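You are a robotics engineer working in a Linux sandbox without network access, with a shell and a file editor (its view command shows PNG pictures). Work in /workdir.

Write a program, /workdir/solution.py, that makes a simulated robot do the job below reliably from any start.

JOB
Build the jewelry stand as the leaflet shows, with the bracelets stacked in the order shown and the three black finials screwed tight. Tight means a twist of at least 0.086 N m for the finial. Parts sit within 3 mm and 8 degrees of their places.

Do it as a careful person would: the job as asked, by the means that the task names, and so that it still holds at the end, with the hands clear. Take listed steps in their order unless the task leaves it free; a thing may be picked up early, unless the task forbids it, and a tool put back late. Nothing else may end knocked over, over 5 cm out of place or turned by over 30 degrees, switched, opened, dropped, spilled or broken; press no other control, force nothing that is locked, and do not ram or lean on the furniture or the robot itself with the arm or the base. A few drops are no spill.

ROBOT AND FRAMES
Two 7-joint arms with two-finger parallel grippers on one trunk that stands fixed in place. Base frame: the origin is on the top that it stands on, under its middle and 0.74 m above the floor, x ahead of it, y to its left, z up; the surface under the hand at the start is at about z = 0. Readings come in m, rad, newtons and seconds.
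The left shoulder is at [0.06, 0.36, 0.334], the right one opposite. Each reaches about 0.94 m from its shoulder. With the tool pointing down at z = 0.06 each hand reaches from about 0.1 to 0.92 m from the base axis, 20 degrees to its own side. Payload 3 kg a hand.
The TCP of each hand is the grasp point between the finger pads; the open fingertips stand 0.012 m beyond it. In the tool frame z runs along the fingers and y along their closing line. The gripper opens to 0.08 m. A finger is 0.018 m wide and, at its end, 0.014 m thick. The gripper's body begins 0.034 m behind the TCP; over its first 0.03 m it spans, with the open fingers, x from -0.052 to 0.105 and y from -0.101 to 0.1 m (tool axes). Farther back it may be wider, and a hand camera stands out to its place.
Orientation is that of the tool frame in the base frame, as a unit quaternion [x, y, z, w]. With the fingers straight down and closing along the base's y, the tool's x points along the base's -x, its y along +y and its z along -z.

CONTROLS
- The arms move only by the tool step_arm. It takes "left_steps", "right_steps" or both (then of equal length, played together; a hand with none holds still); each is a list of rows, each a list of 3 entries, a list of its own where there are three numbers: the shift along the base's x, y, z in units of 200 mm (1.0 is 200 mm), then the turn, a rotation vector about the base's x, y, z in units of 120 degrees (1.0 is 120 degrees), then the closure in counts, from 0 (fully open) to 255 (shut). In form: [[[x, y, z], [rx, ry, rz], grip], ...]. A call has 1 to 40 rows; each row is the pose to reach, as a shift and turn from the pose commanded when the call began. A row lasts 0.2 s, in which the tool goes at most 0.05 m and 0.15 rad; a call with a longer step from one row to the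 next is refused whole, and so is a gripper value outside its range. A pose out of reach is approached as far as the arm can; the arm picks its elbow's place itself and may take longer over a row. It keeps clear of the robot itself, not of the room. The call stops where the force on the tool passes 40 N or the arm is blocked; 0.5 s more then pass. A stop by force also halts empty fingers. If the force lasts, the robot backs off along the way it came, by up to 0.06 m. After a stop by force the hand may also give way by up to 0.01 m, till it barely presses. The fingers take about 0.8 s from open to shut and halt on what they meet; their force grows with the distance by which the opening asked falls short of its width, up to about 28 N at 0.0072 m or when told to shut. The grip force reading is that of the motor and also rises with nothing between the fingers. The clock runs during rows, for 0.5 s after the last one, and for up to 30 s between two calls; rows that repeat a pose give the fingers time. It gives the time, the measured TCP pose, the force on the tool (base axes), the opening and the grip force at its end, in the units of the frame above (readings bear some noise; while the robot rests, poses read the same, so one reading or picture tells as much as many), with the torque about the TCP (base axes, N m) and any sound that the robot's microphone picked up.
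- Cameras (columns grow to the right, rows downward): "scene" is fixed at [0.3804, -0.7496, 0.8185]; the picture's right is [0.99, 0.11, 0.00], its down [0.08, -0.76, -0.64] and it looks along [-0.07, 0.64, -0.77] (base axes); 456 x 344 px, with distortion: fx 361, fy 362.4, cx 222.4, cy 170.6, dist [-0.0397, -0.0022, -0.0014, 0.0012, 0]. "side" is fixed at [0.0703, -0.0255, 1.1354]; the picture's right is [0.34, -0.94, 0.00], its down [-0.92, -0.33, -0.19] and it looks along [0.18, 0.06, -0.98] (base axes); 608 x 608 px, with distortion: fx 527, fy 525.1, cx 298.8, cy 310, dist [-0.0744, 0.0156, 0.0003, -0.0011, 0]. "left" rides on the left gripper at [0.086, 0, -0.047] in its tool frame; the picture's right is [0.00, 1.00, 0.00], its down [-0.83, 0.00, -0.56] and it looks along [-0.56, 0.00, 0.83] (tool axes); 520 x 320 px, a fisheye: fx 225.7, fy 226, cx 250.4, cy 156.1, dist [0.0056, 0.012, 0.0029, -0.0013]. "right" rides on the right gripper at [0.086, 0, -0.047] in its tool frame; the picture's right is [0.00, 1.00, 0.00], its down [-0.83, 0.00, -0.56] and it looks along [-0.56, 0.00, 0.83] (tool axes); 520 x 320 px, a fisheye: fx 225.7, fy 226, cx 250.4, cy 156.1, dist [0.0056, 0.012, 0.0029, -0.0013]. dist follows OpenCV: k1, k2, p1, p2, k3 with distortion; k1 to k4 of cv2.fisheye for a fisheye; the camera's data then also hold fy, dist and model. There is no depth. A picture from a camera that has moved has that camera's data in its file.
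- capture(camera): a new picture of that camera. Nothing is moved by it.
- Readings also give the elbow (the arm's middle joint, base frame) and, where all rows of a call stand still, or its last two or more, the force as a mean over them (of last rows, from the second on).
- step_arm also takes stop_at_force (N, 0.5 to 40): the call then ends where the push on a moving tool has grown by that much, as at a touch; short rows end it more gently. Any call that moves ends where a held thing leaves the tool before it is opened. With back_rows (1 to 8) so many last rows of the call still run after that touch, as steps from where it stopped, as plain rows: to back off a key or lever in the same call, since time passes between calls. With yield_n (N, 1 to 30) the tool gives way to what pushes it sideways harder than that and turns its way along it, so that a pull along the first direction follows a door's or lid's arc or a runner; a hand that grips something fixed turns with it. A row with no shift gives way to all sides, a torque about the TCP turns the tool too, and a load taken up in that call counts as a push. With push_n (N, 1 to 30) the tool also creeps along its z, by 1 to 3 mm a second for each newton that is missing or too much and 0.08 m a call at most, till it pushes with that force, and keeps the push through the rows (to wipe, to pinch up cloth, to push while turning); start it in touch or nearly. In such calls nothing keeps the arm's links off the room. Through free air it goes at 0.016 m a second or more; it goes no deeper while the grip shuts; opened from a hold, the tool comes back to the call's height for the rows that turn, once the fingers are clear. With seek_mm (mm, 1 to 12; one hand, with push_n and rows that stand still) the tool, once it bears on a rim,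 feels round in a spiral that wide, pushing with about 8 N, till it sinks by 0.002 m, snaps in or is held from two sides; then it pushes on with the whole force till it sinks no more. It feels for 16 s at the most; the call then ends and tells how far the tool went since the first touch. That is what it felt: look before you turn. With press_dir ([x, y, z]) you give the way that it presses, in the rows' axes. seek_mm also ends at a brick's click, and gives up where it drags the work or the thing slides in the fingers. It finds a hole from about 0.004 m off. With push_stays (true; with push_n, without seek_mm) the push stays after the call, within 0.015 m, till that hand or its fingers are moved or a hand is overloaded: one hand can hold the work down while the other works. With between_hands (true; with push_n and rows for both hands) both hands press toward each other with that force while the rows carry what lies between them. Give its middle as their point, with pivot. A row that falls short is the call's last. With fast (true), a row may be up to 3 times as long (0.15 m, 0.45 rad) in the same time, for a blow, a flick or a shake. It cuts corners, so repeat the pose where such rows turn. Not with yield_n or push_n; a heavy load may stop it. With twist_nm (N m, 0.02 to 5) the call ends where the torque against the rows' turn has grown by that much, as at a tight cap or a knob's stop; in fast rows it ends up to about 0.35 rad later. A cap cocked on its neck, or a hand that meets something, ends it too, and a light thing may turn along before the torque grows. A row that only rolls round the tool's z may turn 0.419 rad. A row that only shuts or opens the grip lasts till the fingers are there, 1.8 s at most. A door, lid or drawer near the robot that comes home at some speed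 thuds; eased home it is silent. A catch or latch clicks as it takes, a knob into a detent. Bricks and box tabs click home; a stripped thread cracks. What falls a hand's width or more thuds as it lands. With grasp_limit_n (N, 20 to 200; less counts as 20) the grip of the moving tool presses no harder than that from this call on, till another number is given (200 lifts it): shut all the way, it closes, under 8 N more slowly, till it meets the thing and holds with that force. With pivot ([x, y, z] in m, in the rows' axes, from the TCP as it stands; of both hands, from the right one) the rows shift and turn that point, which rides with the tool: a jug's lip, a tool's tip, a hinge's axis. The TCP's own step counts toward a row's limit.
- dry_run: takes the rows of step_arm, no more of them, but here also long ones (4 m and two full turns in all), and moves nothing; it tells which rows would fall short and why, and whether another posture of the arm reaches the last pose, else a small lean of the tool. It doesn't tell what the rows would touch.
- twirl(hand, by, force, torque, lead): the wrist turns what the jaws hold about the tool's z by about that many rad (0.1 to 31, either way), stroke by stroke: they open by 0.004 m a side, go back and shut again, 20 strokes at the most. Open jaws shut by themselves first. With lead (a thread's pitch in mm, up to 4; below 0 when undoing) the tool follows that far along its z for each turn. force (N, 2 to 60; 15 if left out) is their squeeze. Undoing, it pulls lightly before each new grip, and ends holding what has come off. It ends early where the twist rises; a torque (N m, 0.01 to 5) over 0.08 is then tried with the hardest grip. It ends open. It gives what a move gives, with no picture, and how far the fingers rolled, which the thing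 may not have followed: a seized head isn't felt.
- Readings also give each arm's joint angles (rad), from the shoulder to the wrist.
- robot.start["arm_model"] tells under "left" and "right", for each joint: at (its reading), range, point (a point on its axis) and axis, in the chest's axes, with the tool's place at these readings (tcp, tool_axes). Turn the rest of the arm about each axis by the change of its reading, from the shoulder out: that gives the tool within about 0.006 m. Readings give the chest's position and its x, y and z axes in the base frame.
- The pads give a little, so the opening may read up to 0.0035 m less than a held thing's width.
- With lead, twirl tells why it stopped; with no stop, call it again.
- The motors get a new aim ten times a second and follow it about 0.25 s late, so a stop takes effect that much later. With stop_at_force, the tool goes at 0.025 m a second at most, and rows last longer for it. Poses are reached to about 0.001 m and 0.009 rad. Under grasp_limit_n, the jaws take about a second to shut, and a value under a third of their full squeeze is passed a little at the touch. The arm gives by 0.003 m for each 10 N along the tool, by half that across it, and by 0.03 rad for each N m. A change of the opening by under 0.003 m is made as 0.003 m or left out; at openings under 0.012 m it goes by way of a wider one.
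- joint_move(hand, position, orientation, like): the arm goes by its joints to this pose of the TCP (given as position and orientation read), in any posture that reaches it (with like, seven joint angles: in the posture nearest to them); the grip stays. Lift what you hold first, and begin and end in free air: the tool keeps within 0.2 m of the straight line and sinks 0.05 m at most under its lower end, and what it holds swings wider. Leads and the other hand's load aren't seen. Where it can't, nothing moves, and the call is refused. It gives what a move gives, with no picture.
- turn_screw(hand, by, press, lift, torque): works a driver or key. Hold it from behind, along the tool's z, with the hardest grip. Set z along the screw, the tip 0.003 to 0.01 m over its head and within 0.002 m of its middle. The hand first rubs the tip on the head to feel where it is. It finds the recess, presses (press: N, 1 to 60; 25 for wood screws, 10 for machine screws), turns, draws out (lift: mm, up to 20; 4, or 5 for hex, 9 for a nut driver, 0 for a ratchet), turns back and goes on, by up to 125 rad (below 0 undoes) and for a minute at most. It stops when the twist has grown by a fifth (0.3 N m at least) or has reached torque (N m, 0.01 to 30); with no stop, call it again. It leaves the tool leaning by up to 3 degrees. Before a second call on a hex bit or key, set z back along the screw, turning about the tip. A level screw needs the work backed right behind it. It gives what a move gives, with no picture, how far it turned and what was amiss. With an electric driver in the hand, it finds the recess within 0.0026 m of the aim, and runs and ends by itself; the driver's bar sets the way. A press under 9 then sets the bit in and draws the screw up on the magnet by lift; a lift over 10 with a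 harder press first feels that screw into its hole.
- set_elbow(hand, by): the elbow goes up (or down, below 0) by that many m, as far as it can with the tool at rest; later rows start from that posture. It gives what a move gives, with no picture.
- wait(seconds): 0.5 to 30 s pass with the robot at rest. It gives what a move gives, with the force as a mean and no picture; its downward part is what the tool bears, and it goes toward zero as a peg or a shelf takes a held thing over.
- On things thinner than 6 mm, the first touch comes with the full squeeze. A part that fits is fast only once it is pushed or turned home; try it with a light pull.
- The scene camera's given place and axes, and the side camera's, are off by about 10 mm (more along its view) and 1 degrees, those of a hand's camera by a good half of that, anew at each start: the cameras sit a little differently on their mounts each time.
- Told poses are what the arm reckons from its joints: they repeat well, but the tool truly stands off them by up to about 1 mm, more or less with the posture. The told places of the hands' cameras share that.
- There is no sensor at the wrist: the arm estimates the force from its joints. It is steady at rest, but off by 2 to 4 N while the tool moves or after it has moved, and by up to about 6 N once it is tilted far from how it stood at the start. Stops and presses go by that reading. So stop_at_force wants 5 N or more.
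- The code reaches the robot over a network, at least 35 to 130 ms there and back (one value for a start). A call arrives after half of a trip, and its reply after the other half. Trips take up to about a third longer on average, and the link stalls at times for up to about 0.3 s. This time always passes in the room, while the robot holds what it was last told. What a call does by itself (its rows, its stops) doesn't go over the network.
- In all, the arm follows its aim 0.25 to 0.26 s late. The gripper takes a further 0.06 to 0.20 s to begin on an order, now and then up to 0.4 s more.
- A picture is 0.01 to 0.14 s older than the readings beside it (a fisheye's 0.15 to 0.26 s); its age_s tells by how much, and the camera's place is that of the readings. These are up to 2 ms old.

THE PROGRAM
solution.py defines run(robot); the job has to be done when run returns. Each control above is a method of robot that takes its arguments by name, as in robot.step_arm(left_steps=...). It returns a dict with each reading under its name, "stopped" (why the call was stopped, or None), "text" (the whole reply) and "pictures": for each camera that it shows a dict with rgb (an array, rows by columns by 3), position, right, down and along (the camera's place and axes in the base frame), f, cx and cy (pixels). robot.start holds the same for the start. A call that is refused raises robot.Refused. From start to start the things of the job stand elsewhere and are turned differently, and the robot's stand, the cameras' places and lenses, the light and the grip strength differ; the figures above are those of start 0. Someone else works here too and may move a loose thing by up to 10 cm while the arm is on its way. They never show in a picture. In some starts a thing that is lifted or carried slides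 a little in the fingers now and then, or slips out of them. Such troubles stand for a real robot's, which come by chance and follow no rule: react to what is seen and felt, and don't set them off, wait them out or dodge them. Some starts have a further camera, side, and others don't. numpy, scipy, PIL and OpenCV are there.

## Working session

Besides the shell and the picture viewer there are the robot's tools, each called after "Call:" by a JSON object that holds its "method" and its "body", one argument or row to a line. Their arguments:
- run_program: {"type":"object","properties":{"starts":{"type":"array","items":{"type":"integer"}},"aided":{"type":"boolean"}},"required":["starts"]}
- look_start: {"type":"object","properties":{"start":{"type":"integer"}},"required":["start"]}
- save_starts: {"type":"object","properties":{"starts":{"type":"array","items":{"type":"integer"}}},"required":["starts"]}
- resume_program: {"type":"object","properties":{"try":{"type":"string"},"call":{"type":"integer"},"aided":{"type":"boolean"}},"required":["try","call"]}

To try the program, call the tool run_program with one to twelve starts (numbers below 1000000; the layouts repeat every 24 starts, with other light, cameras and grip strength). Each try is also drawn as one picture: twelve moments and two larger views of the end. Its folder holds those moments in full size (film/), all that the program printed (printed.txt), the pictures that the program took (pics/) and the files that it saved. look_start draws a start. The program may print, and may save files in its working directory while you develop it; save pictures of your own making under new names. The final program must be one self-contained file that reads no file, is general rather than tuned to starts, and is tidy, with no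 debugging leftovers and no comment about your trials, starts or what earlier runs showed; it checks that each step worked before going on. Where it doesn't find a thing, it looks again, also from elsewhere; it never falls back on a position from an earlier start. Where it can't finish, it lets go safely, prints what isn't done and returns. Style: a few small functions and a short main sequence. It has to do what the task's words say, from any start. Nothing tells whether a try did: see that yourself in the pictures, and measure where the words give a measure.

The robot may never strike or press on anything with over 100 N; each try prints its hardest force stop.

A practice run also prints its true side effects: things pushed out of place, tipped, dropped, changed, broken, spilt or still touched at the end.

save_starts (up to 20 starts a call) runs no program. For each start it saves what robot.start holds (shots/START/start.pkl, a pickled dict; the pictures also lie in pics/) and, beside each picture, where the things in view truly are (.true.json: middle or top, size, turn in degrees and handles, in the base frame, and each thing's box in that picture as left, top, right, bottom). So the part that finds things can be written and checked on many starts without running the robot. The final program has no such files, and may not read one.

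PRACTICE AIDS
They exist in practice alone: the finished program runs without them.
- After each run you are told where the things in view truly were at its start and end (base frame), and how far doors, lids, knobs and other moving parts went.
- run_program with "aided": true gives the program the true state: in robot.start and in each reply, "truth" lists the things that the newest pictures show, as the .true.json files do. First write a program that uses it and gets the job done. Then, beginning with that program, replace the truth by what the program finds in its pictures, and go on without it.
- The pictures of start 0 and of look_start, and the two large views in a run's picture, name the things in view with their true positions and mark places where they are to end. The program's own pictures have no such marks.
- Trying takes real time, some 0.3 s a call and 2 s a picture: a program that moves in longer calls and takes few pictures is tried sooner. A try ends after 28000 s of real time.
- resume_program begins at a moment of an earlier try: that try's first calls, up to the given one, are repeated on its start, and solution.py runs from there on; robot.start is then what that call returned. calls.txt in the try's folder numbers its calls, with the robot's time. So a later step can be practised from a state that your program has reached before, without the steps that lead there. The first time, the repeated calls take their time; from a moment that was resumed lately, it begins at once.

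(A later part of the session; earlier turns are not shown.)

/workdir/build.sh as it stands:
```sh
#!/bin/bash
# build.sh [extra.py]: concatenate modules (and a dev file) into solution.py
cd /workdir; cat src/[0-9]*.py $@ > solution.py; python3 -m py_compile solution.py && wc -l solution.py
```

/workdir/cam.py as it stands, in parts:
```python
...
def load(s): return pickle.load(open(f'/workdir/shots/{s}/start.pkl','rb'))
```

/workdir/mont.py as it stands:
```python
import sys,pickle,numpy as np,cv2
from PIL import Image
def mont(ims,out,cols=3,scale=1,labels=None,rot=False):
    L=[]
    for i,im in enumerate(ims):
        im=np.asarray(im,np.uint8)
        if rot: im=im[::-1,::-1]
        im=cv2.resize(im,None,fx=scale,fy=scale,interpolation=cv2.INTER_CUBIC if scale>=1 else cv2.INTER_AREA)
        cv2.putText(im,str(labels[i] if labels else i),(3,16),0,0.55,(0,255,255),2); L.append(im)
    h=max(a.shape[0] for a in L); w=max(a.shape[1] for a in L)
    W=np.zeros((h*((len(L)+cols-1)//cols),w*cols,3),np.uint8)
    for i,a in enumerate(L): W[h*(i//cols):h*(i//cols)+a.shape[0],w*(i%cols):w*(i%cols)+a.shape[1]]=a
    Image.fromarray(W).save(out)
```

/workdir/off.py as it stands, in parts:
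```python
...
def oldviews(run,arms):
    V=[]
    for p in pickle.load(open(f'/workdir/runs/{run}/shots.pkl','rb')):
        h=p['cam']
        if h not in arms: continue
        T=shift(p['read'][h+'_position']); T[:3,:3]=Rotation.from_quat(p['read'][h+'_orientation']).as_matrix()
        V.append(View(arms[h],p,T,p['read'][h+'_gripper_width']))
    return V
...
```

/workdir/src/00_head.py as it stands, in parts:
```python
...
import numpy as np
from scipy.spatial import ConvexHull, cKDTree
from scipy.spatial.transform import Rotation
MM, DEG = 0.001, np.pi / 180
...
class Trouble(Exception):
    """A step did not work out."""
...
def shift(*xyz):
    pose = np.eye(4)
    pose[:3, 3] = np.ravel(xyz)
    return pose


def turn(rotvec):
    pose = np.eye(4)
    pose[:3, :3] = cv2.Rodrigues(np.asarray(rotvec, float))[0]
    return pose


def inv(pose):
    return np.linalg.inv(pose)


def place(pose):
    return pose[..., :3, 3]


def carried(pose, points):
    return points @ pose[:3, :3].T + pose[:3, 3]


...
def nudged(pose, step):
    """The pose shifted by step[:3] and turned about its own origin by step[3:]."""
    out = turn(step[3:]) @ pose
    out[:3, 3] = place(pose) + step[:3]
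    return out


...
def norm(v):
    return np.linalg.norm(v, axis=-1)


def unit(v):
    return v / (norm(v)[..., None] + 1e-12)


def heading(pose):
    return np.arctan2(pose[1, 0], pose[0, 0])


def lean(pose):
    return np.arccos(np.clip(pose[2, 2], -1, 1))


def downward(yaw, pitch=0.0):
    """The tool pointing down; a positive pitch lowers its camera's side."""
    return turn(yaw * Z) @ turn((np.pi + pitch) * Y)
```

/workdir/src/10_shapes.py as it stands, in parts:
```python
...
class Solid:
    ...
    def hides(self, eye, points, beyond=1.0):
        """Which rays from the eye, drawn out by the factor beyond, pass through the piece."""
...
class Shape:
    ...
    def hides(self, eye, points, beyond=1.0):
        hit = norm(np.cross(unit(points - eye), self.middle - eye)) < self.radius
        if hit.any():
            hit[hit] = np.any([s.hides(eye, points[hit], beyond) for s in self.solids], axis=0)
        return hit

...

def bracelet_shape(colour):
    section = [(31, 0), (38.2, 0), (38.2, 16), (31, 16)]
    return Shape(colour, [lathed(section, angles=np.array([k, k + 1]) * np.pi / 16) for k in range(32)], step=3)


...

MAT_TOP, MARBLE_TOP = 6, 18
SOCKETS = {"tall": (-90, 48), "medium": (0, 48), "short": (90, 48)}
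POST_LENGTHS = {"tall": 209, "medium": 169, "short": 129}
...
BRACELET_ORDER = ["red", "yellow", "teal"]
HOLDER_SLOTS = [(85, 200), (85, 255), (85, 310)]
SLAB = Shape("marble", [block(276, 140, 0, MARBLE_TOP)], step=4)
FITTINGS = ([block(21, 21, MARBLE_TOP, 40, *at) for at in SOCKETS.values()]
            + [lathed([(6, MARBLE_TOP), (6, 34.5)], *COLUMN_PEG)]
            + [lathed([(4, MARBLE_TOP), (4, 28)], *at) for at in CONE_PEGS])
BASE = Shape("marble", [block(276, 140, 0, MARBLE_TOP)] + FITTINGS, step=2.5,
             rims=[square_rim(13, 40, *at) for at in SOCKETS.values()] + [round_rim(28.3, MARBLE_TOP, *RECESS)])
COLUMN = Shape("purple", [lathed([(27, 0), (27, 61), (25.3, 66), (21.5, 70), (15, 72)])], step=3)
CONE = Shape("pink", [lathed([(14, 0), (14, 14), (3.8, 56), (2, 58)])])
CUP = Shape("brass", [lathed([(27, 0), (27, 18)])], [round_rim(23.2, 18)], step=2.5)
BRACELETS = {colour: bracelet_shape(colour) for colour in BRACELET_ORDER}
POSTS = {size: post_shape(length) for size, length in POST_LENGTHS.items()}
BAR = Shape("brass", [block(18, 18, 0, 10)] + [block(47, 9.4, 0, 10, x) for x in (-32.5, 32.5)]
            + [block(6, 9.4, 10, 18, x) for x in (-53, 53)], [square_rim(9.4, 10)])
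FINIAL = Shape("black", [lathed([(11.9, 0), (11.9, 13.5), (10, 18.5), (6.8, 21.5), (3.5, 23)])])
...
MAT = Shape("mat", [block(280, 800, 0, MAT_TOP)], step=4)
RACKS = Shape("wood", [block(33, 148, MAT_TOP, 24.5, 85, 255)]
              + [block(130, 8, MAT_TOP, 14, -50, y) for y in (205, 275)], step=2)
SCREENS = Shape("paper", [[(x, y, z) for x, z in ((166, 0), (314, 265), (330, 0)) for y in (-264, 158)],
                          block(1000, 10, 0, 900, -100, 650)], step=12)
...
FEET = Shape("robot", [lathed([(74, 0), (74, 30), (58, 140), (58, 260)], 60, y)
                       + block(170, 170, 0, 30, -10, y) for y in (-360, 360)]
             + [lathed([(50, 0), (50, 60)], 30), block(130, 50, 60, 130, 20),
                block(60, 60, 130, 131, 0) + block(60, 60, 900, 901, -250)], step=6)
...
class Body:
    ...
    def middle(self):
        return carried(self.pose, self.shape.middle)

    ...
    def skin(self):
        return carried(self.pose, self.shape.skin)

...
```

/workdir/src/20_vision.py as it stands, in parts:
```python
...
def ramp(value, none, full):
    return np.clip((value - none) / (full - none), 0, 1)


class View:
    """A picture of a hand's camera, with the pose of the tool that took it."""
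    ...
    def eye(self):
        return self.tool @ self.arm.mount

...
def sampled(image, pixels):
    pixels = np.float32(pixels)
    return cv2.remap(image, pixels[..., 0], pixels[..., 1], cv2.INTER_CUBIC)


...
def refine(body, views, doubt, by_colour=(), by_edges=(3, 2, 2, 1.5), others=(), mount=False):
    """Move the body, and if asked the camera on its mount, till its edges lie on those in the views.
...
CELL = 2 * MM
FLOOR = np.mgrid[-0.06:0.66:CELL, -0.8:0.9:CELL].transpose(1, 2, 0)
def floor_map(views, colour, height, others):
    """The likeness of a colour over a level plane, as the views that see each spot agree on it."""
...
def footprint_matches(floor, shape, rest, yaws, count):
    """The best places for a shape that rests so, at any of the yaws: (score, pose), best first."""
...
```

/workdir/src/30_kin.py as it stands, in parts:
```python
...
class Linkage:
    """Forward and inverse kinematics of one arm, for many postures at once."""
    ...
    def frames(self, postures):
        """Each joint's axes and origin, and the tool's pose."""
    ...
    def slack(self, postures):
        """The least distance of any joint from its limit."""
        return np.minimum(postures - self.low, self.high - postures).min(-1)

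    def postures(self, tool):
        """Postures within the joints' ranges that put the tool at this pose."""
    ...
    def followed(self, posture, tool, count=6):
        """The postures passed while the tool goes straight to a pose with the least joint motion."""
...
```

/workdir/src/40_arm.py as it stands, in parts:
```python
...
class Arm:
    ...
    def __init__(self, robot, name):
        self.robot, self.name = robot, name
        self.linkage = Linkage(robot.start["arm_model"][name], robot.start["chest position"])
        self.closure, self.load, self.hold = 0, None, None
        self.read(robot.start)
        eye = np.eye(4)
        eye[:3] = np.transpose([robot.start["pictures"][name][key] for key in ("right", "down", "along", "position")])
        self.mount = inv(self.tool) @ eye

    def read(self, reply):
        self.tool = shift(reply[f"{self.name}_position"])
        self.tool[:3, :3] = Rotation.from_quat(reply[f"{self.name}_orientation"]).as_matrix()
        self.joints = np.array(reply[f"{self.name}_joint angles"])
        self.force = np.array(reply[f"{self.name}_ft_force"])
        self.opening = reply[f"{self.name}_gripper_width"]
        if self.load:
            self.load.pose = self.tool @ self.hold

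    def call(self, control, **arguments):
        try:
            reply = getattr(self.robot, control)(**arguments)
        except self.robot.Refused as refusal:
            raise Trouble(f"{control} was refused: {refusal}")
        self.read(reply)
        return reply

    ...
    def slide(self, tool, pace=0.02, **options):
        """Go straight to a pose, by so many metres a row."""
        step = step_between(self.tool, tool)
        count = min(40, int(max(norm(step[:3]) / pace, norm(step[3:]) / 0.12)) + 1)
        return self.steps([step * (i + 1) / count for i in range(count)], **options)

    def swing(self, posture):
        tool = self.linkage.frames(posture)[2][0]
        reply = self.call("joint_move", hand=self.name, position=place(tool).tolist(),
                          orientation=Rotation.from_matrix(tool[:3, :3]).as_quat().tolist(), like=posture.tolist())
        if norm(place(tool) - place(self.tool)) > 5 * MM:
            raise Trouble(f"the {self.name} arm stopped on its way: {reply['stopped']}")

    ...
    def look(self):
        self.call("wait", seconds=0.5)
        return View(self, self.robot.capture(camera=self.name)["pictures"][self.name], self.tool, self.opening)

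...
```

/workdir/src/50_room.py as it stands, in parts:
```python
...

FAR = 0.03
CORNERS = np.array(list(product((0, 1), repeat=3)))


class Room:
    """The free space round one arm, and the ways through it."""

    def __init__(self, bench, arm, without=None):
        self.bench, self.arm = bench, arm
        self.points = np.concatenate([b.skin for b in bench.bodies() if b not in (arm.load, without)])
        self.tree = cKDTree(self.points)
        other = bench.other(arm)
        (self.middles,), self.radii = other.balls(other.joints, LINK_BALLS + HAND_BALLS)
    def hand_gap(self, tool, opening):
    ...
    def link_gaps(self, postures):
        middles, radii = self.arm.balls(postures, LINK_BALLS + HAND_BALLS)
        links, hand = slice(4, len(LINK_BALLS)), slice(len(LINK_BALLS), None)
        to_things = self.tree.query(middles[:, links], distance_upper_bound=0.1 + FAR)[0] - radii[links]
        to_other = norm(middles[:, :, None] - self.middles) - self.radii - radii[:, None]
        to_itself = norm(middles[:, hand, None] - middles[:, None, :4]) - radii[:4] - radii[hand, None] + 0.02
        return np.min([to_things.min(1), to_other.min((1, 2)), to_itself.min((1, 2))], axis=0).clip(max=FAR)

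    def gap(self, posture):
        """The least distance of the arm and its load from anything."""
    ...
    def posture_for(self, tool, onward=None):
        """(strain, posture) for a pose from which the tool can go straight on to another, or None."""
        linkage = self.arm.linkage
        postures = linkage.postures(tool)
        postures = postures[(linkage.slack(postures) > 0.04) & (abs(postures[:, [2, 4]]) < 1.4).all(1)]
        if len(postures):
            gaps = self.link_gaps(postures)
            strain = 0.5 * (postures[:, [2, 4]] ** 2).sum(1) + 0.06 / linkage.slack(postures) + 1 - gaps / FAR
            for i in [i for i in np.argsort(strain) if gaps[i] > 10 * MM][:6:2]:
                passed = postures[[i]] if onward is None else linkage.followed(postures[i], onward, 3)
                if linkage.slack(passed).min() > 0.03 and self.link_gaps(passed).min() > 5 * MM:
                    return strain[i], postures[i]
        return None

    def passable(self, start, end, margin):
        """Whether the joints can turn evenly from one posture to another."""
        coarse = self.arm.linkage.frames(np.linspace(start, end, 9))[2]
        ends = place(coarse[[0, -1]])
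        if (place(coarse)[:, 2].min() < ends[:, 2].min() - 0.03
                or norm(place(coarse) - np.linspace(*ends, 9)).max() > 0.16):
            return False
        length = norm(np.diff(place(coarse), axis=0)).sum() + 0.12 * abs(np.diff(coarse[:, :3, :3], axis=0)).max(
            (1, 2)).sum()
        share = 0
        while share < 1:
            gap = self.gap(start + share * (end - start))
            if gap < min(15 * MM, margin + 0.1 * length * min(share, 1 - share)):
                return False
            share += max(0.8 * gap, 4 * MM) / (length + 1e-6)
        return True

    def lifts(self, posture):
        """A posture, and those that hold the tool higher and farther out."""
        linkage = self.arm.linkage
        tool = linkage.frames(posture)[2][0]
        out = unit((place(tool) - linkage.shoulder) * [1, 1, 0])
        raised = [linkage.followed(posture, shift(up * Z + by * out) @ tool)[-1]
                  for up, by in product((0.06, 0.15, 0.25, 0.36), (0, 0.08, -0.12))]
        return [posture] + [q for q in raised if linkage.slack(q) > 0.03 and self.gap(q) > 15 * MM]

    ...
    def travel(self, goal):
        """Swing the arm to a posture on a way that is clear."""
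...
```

```bash
cd /workdir && cat > src/15_kinds.py <<'E'
@dataclass(eq=False)
class Kind:
    """A sort of part. Heights are in mm over its foot."""
    name: str
    shape: Shape
    count: int
    width: float  # between the pads
    grip: float  # height at which it is held
    entry: float  # height over its seat at which it first meets it
    turns: int = ROUND  # the ways round in which it fits its seat


KINDS = {kind.name: kind for kind in [
    Kind("column", COLUMN, 1, 54, 46, 17), Kind("cone", CONE, 2, 28, 25.5, 10), Kind("cup", CUP, 1, 54, 19.5, 6),
    *(Kind(f"{colour} bracelet", BRACELETS[colour], 1, 76.4, 18, 72) for colour in BRACELET_ORDER),
    *(Kind(f"{size} post", POSTS[size], 1, 12, length - 30, 22, 4) for size, length in POST_LENGTHS.items()),
    Kind("bar", BAR, 3, 18, 13, 19, 2), Kind("finial", FINIAL, 3, 23.8, 17, 9)]}


class Part(Body):
    def __init__(self, kind, pose):
        super().__init__(kind.shape, pose)
        self.kind = kind


E
sed -i 's/^MAT_TOP, MARBLE_TOP = 6, 18/ROUND = 24\nMAT_TOP, MARBLE_TOP = 6, 18/' src/10_shapes.py
cat > src/60_bench.py <<'E'
# ------------------------------------------------------------------ finding things

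LEVEL = [0.1, 0.01, 0.01]  # doubt in height, roll and pitch of what lies flat


class Bench:
    """The two arms and all that is known to stand round them."""

    def __init__(self, robot):
        self.arms = [Arm(robot, "left"), Arm(robot, "right")]
        self.mat = self.base = None
        self.loose, self.fitted = [], []

    def other(self, arm):
        return self.arms[arm is self.arms[0]]

    def fixtures(self):
        return [Body(FEET, np.eye(4)), Body(RACKS, self.mat.pose), Body(SCREENS, self.mat.pose)]

    def bodies(self):
        return self.fixtures() + [self.base] + self.loose + self.fitted

    def ground(self, points):
        return MAT_TOP * MM * (abs(carried(inv(self.mat.pose), points)[..., :2]) < [0.1405, 0.4005]).all(-1)


def make_way(bench, arm):
    """Park the other arm over its end of the mat."""
    other = bench.other(arm)
    parked = shift(0.38, bench.mat.middle[1] - 0.46 * other.linkage.mirror, 0.42) @ downward(0, 15 * DEG)
    if norm(place(parked) - place(other.tool)) > 0.02:
        room = Room(bench, other)
        found = room.posture_for(parked)
        if not found:
            raise Trouble(f"the {other.name} arm cannot make way")
        room.travel(found[1])


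def look_at(bench, arm, point, distance, yaw, pitch, baseline=0.0, body=None):
    """Take a view of a point from about that side, or two views a baseline apart."""
    room, others = Room(bench, arm), [b for b in bench.bodies() if b is not body]
    changes = product(np.arange(-6, 6) * 30 * DEG, np.array([0, -15, -30, 15]) * DEG, (0, 0.05, 0.11))
    for turned, tipped, farther in sorted(changes, key=lambda c: abs(c[0]) + 2.1 * abs(c[1]) + 25 * c[2]):
        tool = downward(yaw + turned, pitch + tipped)
        tool = shift(point - carried(tool @ arm.mount, (distance + farther) * Z)) @ tool
        ends = [tool @ shift(0, side * baseline, 0) for side in (-0.5, 0.5)]
        if body and any(other.hides(place(end @ arm.mount), body.skin[::9]).mean() > 0.3
                        for other, end in product(others, ends)):
            continue
        found = min(room.hand_gap(end, arm.opening) for end in (tool, *ends)) > 0.018 and room.posture_for(*ends)
        if found:
            room.travel(found[1])
            views = [arm.look()]
            if baseline:
                arm.slide(ends[1], 0.04)
                views.append(arm.look())
            return views
    raise Trouble(f"the {arm.name} hand finds no place to look from")


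def find_mat(bench, views):
    score, pose = footprint_matches(floor_map(views, "mat", 0.006, []), MAT, np.eye(4), np.arange(-5, 6) * 0.07, 1)[0]
    if score < 0.25:
        raise Trouble("the mat is not in view")
    bench.mat = Body(MAT, pose)
    refine(bench.mat, views, [30, 30, *LEVEL, 5], (12, 8, 5, 3), ())


def find_base(bench, views):
    floor = floor_map(views, "marble", 0.024, bench.fixtures())
    score, pose = footprint_matches(floor, SLAB, np.eye(4), np.arange(36) * 5 * DEG, 1)[0]
    if score < 0.3:
        raise Trouble("the base is not in view")
    slab = Body(SLAB, shift(0, 0, MAT_TOP * MM) @ pose)
    refine(slab, views, [30, 30, *LEVEL, 5], (10, 6, 4), ())
    brass, sockets = floor_map(views, "yellow", 0.04, []), np.reshape(FITTINGS[:3], (1, -1, 3)) * MM
    bench.base = Body(BASE, max((slab.pose, slab.pose @ turn(np.pi * Z)), key=lambda pose: sampled(
        brass, (carried(pose, sockets)[..., 1::-1] - FLOOR[0, 0, ::-1]) / CELL).mean()))


def find_standing_posts(bench, views):
    """Tell which post stands in which slot of the holder."""
    kinds = [KINDS[f"{size} post"] for size in POST_LENGTHS]
    posts = [[Part(kind, bench.mat.pose @ shift(np.r_[slot, MAT_TOP] * MM)) for slot in HOLDER_SLOTS] for kind in kinds]
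    fits = np.array([[refine(post, views, [2, 2, 1, 2, 2, 2], (4, 3), (2, 2), bench.fixtures())
                      for post in row] for row in posts])
    print(fits)
    return [posts[i][j] for i, j in zip(*linear_sum_assignment(-fits)) if fits[i, j] > 0.4]


def find_lying(bench, views, kind, count):
    """The parts of a kind that lie on the table, the surest first."""
    others = bench.bodies()
    floor = floor_map(views, kind.shape.colour, min(0.02, kind.shape.middle[2] + 0.003), others)
    floor *= (abs(FLOOR - bench.mat.middle[:2] + [0.06, 0]) < [0.3, 0.6]).all(-1)
    found = []
    yaws = [0] if kind.turns == ROUND else np.arange(24) * 7.5 * DEG
    for score, pose in footprint_matches(floor, kind.shape, np.eye(4), yaws, count + 2):
        part = Part(kind, shift(0, 0, bench.ground(place(pose))) @ pose)
        found.append((score * refine(part, views, [5, 5, 4, 3, 3, 5], (5, 3, 2), (), others), part))
        print("%s %.2f %.2f" % (kind.name, score, found[-1][0] / (score + 1e-9)), (part.middle * 1000).round())
    return [part for score, part in sorted(found, key=lambda f: -f[0])[:count] if score > 0.05]


def first_look(bench):
    for arm in bench.arms:
        arm.slide(shift(-0.02, 0, 0.38 - arm.tool[2, 3]) @ arm.tool, 0.04)
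        arm.slide(shift(0.37, arm.tool[1, 3], 0.36) @ downward(0, 34 * DEG), 0.04)
    views = [arm.look() for arm in bench.arms]
    find_mat(bench, views)
    find_base(bench, views)
    bench.loose = [Part(KINDS["tall post"], bench.mat.pose @ shift(np.r_[slot, 20] * MM)) for slot in HOLDER_SLOTS]


def calibrate(bench, arm):
    """Find how the camera truly sits on the hand, from views of the base from several sides."""
    make_way(bench, arm)
    views = [look_at(bench, arm, bench.base.middle, distance, arm.linkage.mirror * yaw * DEG, pitch * DEG)[0]
             for distance, yaw, pitch in [(0.3, 0, 34), (0.24, -50, 5), (0.22, 45, 20), (0.26, 110, 0), (0.26, 190, 25)]]
    slab = Body(SLAB, bench.base.pose)
    refine(slab, views, [20, 20, 2, 2, 2, 5], (16, 10, 6, 4), (), mount=True)
    bench.base.pose = slab.pose
    fit = refine(bench.base, views, [20, 20, 5, 3, 3, 5], (), (4, 3, 2, 2, 1.5), mount=True)
    print("calibrated", arm.name, fit, place(arm.mount) * 1000, bench.base.middle * 1000, lean(bench.base.pose) / DEG)
    if fit < 0.4:
        raise Trouble(f"the {arm.name} camera's views of the base do not agree")
    return views


def survey(bench, views):
    """Look over the whole table and find every part that is not fitted yet."""
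    for arm in bench.arms[::-1]:
        make_way(bench, arm)
        for along in (0.1, 0.4):
            point = bench.mat.middle - [0.06, arm.linkage.mirror * along, 0]
            views = views + look_at(bench, arm, point, 0.33, 0, 30 * DEG)
    take_stock(bench, views)


def take_stock(bench, views):
    refine(bench.mat, views, [10, 10, *LEVEL, 2], (6, 4, 3), (), bench.bodies())
    bench.loose = find_standing_posts(bench, views)
    for kind in KINDS.values():
        missing = kind.count - sum(part.kind is kind for part in bench.fitted + bench.loose)
        if missing > 0:
            bench.loose += find_lying(bench, views, kind, missing)


E
sed -i 's/^from scipy.spatial import/from scipy.optimize import linear_sum_assignment\nfrom scipy.spatial import/' src/00_head.py
cat > dev.py <<'E'
# ---- dev wrapper: saves views, logs calls
import pickle,time,traceback
np.set_printoptions(precision=2,suppress=True,linewidth=170)
LOG=[]; TAG=['']; TRUTH=[None]
def _look(self):
    self.call("wait", seconds=0.5); r=self.robot.capture(camera=self.name); p=r["pictures"][self.name]
    TRUTH[0]=r.get('truth')
    q=dict(p); q['rgb']=cv2.imencode('.png',np.uint8(p['rgb']))[1]
    LOG.append(dict(arm=self.name,picture=q,tool=self.tool,opening=self.opening,mount=self.mount,tag=TAG[0],truth=r.get('truth'),hold=self.hold,bodies=[(getattr(getattr(b,'kind',0),'name','base' if b.shape is BASE else 'mat'),b.pose,b in B[0].fitted) for b in [B[0].mat,B[0].base]+B[0].loose+B[0].fitted if b]))
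    v=View(self,p,self.tool,self.opening); v.index=len(LOG)-1
    return v
Arm.look=_look; B=[]
_init=Bench.__init__
def _i(self,robot): _init(self,robot); B.append(self)
Bench.__init__=_i
def wrap(main):
    def run(robot):
        t=time.time()
        try: main(robot)
        except Exception: print(traceback.format_exc())
        pickle.dump(LOG,open('views.pkl','wb')); print('real %.0f s cpu %.0f s views %d'%(time.time()-t,time.process_time(),len(LOG))); print(' '*3000)
    return run
E
cat > e2.py <<'E'
@wrap
def run(robot):
    bench=Bench(robot); TAG[0]='first'; first_look(bench); TAG[0]='cal'
    views=[v for arm in bench.arms for v in calibrate(bench,arm)]
    TAG[0]='survey'; survey(bench,views)
    arm=bench.arms[0]
    for i,p in enumerate(bench.loose):
        if p.kind.name in('bar','finial'):
            TAG[0]=f'{p.kind.name} {i}'; d=p.middle-arm.linkage.shoulder
            try: look_at(bench,arm,p.middle,0.17,np.arctan2(d[1],d[0]),10*DEG,0.12,p); print(TAG[0],p.middle*1000,heading(arm.tool)/DEG+180,arm.joints)
            except Trouble as e: print(TAG[0],p.middle,e)
E
./build.sh dev.py e2.py
cat > fake.py <<'E'
# kinematic stand-in for the robot, for planning tests
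from off import *
import json
class Fake:
    class Refused(Exception): pass
    def __init__(s,n):
        s.start=pickle.load(open(f'/workdir/shots/{n}/start.pkl','rb')); s.L={h:Linkage(s.start['arm_model'][h],s.start['chest position']) for h in('left','right')}
        s.q={h:np.array(s.start[h+'_joint angles']) for h in s.L}; s.w={h:.08 for h in s.L}; s.t=0; s.n=0; s.minw=0
    def rep(s):
        r={'stopped':None,'text':''}; s.n+=1
        for h in s.L:
            T=s.L[h].frames(s.q[h])[2][0]; r.update({h+'_position':place(T),h+'_orientation':Rotation.from_matrix(T[:3,:3]).as_quat(),h+'_joint angles':s.q[h],h+'_ft_force':[0,0,0],h+'_gripper_width':s.w[h]})
        return r
    def wait(s,seconds): s.t+=seconds; return s.rep()
    def capture(s,camera): return s.start
    def joint_move(s,hand,position,orientation,like): s.t+=1+1.28*abs(like-s.q[hand]).max(); s.q[hand]=np.array(like); return s.rep()
    def step_arm(s,**k):
        for h in s.L:
            T=s.L[h].frames(s.q[h])[2][0]
            for a,b,g in k.get(h+'_steps',[]):
                s.q[h]=s.L[h].followed(s.q[h],nudged(T,np.r_[np.multiply(a,.2),np.multiply(b,120*DEG)]),1)[-1]; s.w[h]=max(s.minw,.08*(1-g/255)); s.t+=.2
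                if s.L[h].slack(s.q[h])<0: print('!! joint limit',h)
        s.t+=.5; return s.rep()
def truth(n):
    T={}
    for f in glob.glob(f'/workdir/shots/{n}/pics/*.true.json'):
        for t in json.load(open(f))['things']: T[(t['name'],tuple(t['centre']))]=t
    return list(T.values())
def setup(n):
    r=Fake(n); b=Bench(r); cols=list(BRACELET_ORDER)
    for t in truth(n):
        nm=t['name']; R=turn(t['yaw']*DEG*Z); c=np.array(t['centre'])
        if nm=='marble base': b.base=Body(BASE,shift(c)@R@shift(-BASE.middle)); continue
        k=KINDS[cols.pop()+' bracelet' if nm=='resin bracelet' else nm.replace('brass ','') if 'post' in nm else nm.split()[-1]]
        if k.name=='tall post': b.mat=Body(MAT,shift(c[0]-.085,c[1]-.255,0))
        if t['tilt']>12: R=R@turn(t['tilt']*DEG*X)
        p=Part(k,shift(c)@R@shift(-k.shape.middle)); b.loose.append(p)
    for a in b.arms:
        a.slide(shift(-0.02, 0, 0.38 - a.tool[2, 3]) @ a.tool, 0.04); a.slide(shift(0.37, a.tool[1, 3], 0.36) @ downward(0, 34 * DEG), 0.04)
    return r,b
E
cat > t.py <<'E'
from fake import *
for n in range(24):
    r,b=setup(n); t=time.time(); out=[]
    try:
        for arm in b.arms:
            make_way(b,arm)
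            for distance, yaw, pitch in [(0.3, 0, 34), (0.24, -50, 5), (0.22, 45, 20), (0.26, 110, 0), (0.26, 190, 25)]:
                look_at(b, arm, b.base.middle, distance, arm.linkage.mirror * yaw * DEG, pitch * DEG); out.append(int((heading(arm.tool)/DEG)%360-180))
        for arm in b.arms[::-1]:
            make_way(b, arm)
            for along in (0.1, 0.4):
                look_at(b, arm, b.mat.middle - [0.06, arm.linkage.mirror * along, 0], 0.33, 0, 30 * DEG); out.append(int((heading(arm.tool)/DEG)%360-180))
        for p in b.loose:
            if p.kind.name in('bar','finial'):
                d=p.middle-arm.linkage.shoulder; look_at(b,arm,p.middle,0.17,np.arctan2(d[1],d[0]),10*DEG,0.12,p); out.append(int((heading(arm.tool)/DEG)%360-180))
    except Trouble as e: out.append(e)
    print(n,'calls',r.n,'sim %.0f cpu %.1f'%(r.t,time.time()-t),out)
E
python3 t.py
```

```text
872 solution.py
0 calls 39 sim 58 cpu 1.9 [0, 49, -45, -110, 169, 0, -50, 45, 110, -170, 0, 0, 0, 0, -30, Trouble('the left arm has no clear way')]
1 calls 58 sim 86 cpu 3.0 [0, 49, -45, -110, 169, 0, -49, 44, 110, -170, 0, 0, 0, 0, 29, -158, -38, -39, 7]
2 calls 57 sim 81 cpu 2.2 [0, 50, -45, -110, 169, 0, -50, 44, 110, -170, 0, 0, 0, 0, -66, 2, 0, -84, -54]
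3 calls 57 sim 82 cpu 1.9 [0, 50, -44, -109, 170, 0, -50, 45, 110, -170, 0, 0, 0, 0, -4, -13, -34, -47, 41]
4 calls 56 sim 79 cpu 2.2 [0, 50, -45, -109, 170, 0, -50, 45, 110, -170, 0, 0, 0, 0, -4, 29, -1, -2, -16]
5 calls 57 sim 80 cpu 1.8 [0, 50, -45, -110, 169, 0, -50, 44, 110, -170, 0, 0, 0, 0, -37, -91, -11, 60, -24]
6 calls 54 sim 82 cpu 4.3 [0, 50, -45, -110, -160, 0, -50, 44, 109, -170, 0, 0, 0, 0, 68, -59, 14, -4, Trouble('the left arm has no clear way')]
7 calls 60 sim 86 cpu 3.2 [0, 49, -45, -110, 170, 0, -49, 45, 110, -169, 0, 0, 0, 0, 33, -65, -17, -15, -31]
8 calls 55 sim 78 cpu 2.2 [0, 80, -45, -139, -129, 0, -49, 45, 109, -170, 0, 0, 0, 0, 28, 75, 53, 84, 18]
9 calls 60 sim 92 cpu 5.5 [0, 50, -45, -110, 170, 0, -50, 44, 110, -169, 0, 0, 0, 0, -50, 25, -32, -170, -25]
10 calls 54 sim 77 cpu 3.0 [0, 49, -44, -109, 170, 0, -50, 44, 110, -170, 0, 0, 0, 0, -19, -12, -37, 71, Trouble('the left arm has no clear way')]
11 calls 56 sim 75 cpu 1.8 [0, 50, -45, -109, 170, 0, -50, 45, 110, -169, 0, 0, 0, 0, -61, -37, -42, -18, 24]
12 calls 60 sim 86 cpu 2.8 [0, 50, -45, -110, 170, 0, -50, 45, 110, -170, 0, 0, 0, 0, -68, -24, 28, -90, -24]
13 calls 55 sim 75 cpu 1.9 [0, 50, -45, -110, 170, 0, -49, 45, 110, -169, 0, 0, 0, 0, -14, -15, -7, -40, -11]
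14 calls 59 sim 85 cpu 3.3 [0, 49, -45, -109, 170, 0, -50, 44, 110, -170, 0, 0, 0, 0, -26, -15, 34, -85, -2]
15 calls 47 sim 65 cpu 2.1 [0, 50, -45, -110, 170, 0, -50, 44, 110, -170, 0, 0, 0, 0, -41, -63, -2, Trouble('the left hand finds no place to look from')]
16 calls 58 sim 86 cpu 3.8 [0, 50, -44, -109, 170, 0, -49, 45, 110, -170, 0, 0, 0, 0, -35, 39, -111, -5, 21]
17 calls 49 sim 68 cpu 2.7 [0, 50, -45, -110, 170, 0, -50, 44, 110, -169, 0, 0, 0, 0, -36, 0, 0, Trouble('the left hand finds no place to look from')]
18 calls 55 sim 83 cpu 1.8 [0, 50, -45, -109, -160, 0, -49, 45, 110, -170, 0, 0, 0, 0, -14, 5, 10, -37, 41]
19 calls 59 sim 88 cpu 3.5 [0, 49, -45, -109, 170, 0, -49, 45, 110, -170, 0, 0, 0, 0, -71, -11, 7, -130, -12]
20 calls 57 sim 85 cpu 2.4 [0, 49, -44, -110, -160, 0, -50, 44, 110, -170, 0, 0, 0, 0, 7, 6, 21, -114, 55]
21 calls 57 sim 80 cpu 2.3 [0, 50, -44, -109, -160, 0, -49, 45, 110, -170, 0, 0, 0, 0, 1, 4, -14, 8, 27]
22 calls 59 sim 90 cpu 3.4 [0, 49, -44, -110, 169, 0, -50, 45, 110, -170, 0, 0, 0, 0, -62, 0, -139, -19, -18]
23 calls 56 sim 77 cpu 2.8 [0, 49, -44, -109, 170, 0, -49, 45, 110, -170, 0, 0, 0, 0, -27, -22, -37, -35, -57]
```

```bash
cd /workdir && python3 - <<'E'
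import re
def sub(f,a,b):
    s=open(f).read(); assert a in s,(f,a); open(f,'w').write(s.replace(a,b))
sub('src/00_head.py',"a positive pitch lowers","a positive pitch raises")
sub('src/60_bench.py',"np.array([0, -15, -30, 15]) * DEG","np.arange(-3, 4) * 12 * DEG")
s=open('src/50_room.py').read(); i=s.index('    def lifts(')
s=s[:i]+'''    def stops(self, posture):
        """Postures to pass through that hold the tool higher than this one does."""
        linkage = self.arm.linkage
        tool = linkage.frames(posture)[2][0]
        out = unit((place(tool) - linkage.shoulder) * [1, 1, 0])
        raised = [linkage.followed(posture, shift(up * Z + by * out) @ tool)[-1]
                  for up, by in product((0.06, 0.15, 0.27), (0, 0.08, -0.12))]
        high = [np.array([side, back, 0, bend, 0, np.pi - bend - back, posture[6]])
                for side, (back, bend) in product((0, 0.6), ((-0.5, 2.3), (-0.3, 1.8)))]
        return [q for q in raised + high if linkage.slack(q) > 0.03 and self.gap(q) > 15 * MM]

    def route(self, goal):
        """The shortest chain of postures that leads clear of everything to the goal."""
        start = self.arm.joints
        margin = 0.7 * min(self.gap(start), self.gap(goal)) - MM
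        if self.passable(start, goal, margin):
            return [goal]
        stops, clear = np.array([goal, start] + self.stops(start) + self.stops(goal)), set()
        lengths = norm(stops[:, None] - stops) + 0.3
        while True:
            onward, chain = dijkstra(lengths, indices=0, return_predecessors=True)[1], [1]
            if onward[1] < 0:
                raise Trouble(f"the {self.arm.name} arm has no clear way")
            while chain[-1]:
                a, b = chain[-1], onward[chain[-1]]
                if (a, b) not in clear and not self.passable(stops[a], stops[b], margin):
                    lengths[a, b] = lengths[b, a] = np.inf
                    break
                clear.add((a, b))
                chain.append(b)
            else:
                return stops[chain[1:]]

    def travel(self, goal):
        for posture in self.route(goal):
            self.arm.swing(posture)


'''
open('src/50_room.py','w').write(s)
sub('src/00_head.py',"from scipy.spatial import C","from scipy.sparse.csgraph import dijkstra\nfrom scipy.spatial import C")
E
cat > ed.py <<'E'
def sub(f,a,b,n=1):
    f=f if '/' in f or f.endswith('.py') else __import__('glob').glob(f'/workdir/src/{f}*.py')[0]
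    s=open(f).read(); assert s.count(a)==n or (n==0 and a in s),(f,a,s.count(a)); open(f,'w').write(s.replace(a,b))
E
python3 t.py | cut -c1-30,80-
```

```text
0 calls 39 sim 57 cpu 2.1 [0, 0, 0, -30, Trouble('the left arm has no clear way')]
1 calls 58 sim 81 cpu 2.6 [0, 0, 0, 0, 21, -68, -39, 7]
2 calls 59 sim 83 cpu 2.5 [0, 0, 0, 23, -27, -29, -84, -54]
3 calls 60 sim 83 cpu 3.3 [0, 0, 0, -4, -13, -34, -17, 11]
4 calls 57 sim 81 cpu 3.1 [0, 0, 0, -4, 29, -1, -2, -16]
5 calls 57 sim 78 cpu 3.0 [0, 0, 0, -37, -91, -11, 0, -24]
6 calls 58 sim 85 cpu 3.3 [0, 0, 0, 68, 0, 14, 85, 19]
7 calls 60 sim 86 cpu 3.4 [0, 0, 0, 3, -65, -17, -15, -31]
8 calls 55 sim 82 cpu 2.0 [0, 0, 0, 28, 75, 53, 84, 48]
9 calls 59 sim 83 cpu 2.6 [0, 0, 0, -50, -4, -62, 9, -25]
10 calls 59 sim 82 cpu 3.7 [0, 0, 0, -19, -12, -37, 11, -93]
11 calls 57 sim 78 cpu 1.8 [0, 0, 0, -61, -37, -42, -18, -5]
12 calls 54 sim 75 cpu 3.5 [0, 0, 0, -68, -24, -1, -90, Trouble('the left arm has no clear way')]
13 calls 55 sim 77 cpu 2.5 [0, 0, 0, -14, -15, -7, -10, -11]
14 calls 59 sim 86 cpu 2.9 [0, 0, 0, -56, -15, 4, -55, -2]
15 calls 56 sim 76 cpu 1.9 [0, 0, 0, -41, -63, -32, -18, 0]
16 calls 61 sim 83 cpu 3.2 [0, 0, 0, -35, 9, 8, 54, 21]
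17 calls 58 sim 78 cpu 2.6 [0, 0, 0, -36, 29, 0, -10, -56]
18 calls 60 sim 87 cpu 3.2 [0, 0, 0, -44, 5, 10, 22, 41]
19 calls 57 sim 78 cpu 2.4 [0, 0, 0, -41, -11, 7, -10, -12]
20 calls 59 sim 85 cpu 2.7 [0, 0, 0, 37, 6, 21, 5, 55]
21 calls 57 sim 82 cpu 1.9 [0, 0, 0, 31, 4, -14, 38, 27]
22 calls 60 sim 83 cpu 3.6 [0, 0, 0, -32, 0, -19, -19, -18]
23 calls 56 sim 77 cpu 2.7 [0, 0, 0, -27, 7, -7, -35, -57]
```

```bash
cd /workdir && cat > t1.py <<'E'
from fake import *
import off
_r=Room.route
def route(s,g):
    try: return _r(s,g)
    except Trouble:
        np.set_printoptions(precision=2); q=s.arm.joints
        print(q,g,s.gap(q),s.gap(g),place(s.arm.tool),place(s.arm.linkage.frames(g)[2][0]),s.link_gaps(q),s.hand_gap(s.arm.tool,.08))
        print([s.passable(q,x,.005) for x in s.stops(q)],[s.passable(g,x,.005) for x in s.stops(g)]); raise
Room.route=route
exec(open('t.py').read().replace('range(24)','(0,12)'))
E
python3 t1.py
```

```text
[ 0.19 -0.04 -0.25  2.81 -0.33  0.72 -0.29] [ 0.29 -0.03  0.48  2.98  1.38 -0.12 -0.81] 0.03 0.03 [0.36 0.4  0.1 ] [0.34 0.25 0.1 ] [0.03] 0.03
[True, True, True, True, True, True, True, True, True, True, True] [False, False, False, False]
0 calls 39 sim 57 cpu 2.5 [0, 49, -45, -110, 169, 0, -50, 45, 110, -170, 0, 0, 0, 0, -30, Trouble('the left arm has no clear way')]
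[ 1.19 -0.06 -0.27  2.82 -0.24  0.53 -0.44] [ 0.95 -0.22 -1.05  2.98 -0.68  0.3   0.66] 0.03 0.023273321466859696 [0.27 0.09 0.11] [0.37 0.33 0.11] [0.03] 0.03
[True, True, True, True, True, True, False, True, True, True] [False, False, False, False]
12 calls 54 sim 75 cpu 3.6 [0, 50, -45, -110, 170, 0, -50, 45, 110, -170, 0, 0, 0, 0, -68, -24, -1, -90, Trouble('the left arm has no clear way')]
```

```bash
cd /workdir && python3 - <<'E'
from ed import sub
sub('50','''            strain = 0.5 * (postures[:, [2, 4]] ** 2).sum(1) + 0.06 / linkage.slack(postures) + 1 - gaps / FAR
''','''            strain = (postures[:, [2, 4]] ** 2).sum(1) + ramp(linkage.slack(postures), 0.3, 0) ** 2 + 1 - gaps / FAR
''')
sub('50','< 1.4).all(1)','< 1.2).all(1)')
sub('50','(0, 0.08, -0.12)','(0, 0.07, 0.15, -0.12)')
sub('50','''class Room:''','''def cheapest(options, price):
    """Of (cost, option) pairs, the one that costs least once price has added to it or ruled it out."""
    best = np.inf, None
    for cost, option in sorted(options, key=lambda pair: pair[0]):
        if cost > best[0] - 0.05:
            break
        extra, result = price(option)
        if cost + extra < best[0]:
            best = cost + extra, result
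    return best


class Room:''')
sub('50','FAR = 0.03\n','FAR, RULED_OUT = 0.03, (np.inf, None)\n')
sub('50','''another, or None."""''','''another."""''')
sub('50','''postures[i]
        return None''','''postures[i]
        return RULED_OUT''')
sub('50','''    def travel(self, goal):
''','''    def travel(self, goal):
        if goal is None:
            raise Trouble(f"the {self.arm.name} arm cannot get there")
''')
sub('60','''        found = room.posture_for(parked)
        if not found:
            raise Trouble(f"the {other.name} arm cannot make way")
        room.travel(found[1])
''','''        room.travel(room.posture_for(parked)[1])
''')
s=open('src/60_bench.py').read(); i=s.index('    changes = product('); j=s.index('def find_mat')
s=s[:i]+'''
    def ends(tool):
        return [tool @ shift(0, side * baseline, 0) for side in (-0.5, 0.5)]

    def price(tool):
        if min(room.hand_gap(end, arm.opening) for end in (tool, *ends(tool))) < 0.018:
            return RULED_OUT
        hidden = sum(other.hides(place(end @ arm.mount), body.skin[::9]).mean()
                     for other, end in product(others, ends(tool))) if body else 0
        strain, posture = room.posture_for(*ends(tool))
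        return strain + 5 * hidden, posture

    options = []
    for turned, tipped, farther in product(np.arange(-6, 6) * 0.52, np.arange(-3, 4) * 0.2, (0, 0.05, 0.11)):
        tool = downward(yaw + turned, pitch + tipped)
        options.append((abs(turned) + 2 * abs(tipped) + 25 * farther,
                        shift(point - carried(tool @ arm.mount, (distance + farther) * Z)) @ tool))
    room.travel(cheapest(options, price)[1])
    views = [arm.look()]
    if baseline:
        arm.slide(arm.tool @ shift(0, baseline, 0), 0.04)
        views.append(arm.look())
    return views


'''+s[j:]
open('src/60_bench.py','w').write(s)
E
python3 t.py | grep -c Trouble; ./build.sh dev.py e2.py
```

```text
0
890 solution.py
```

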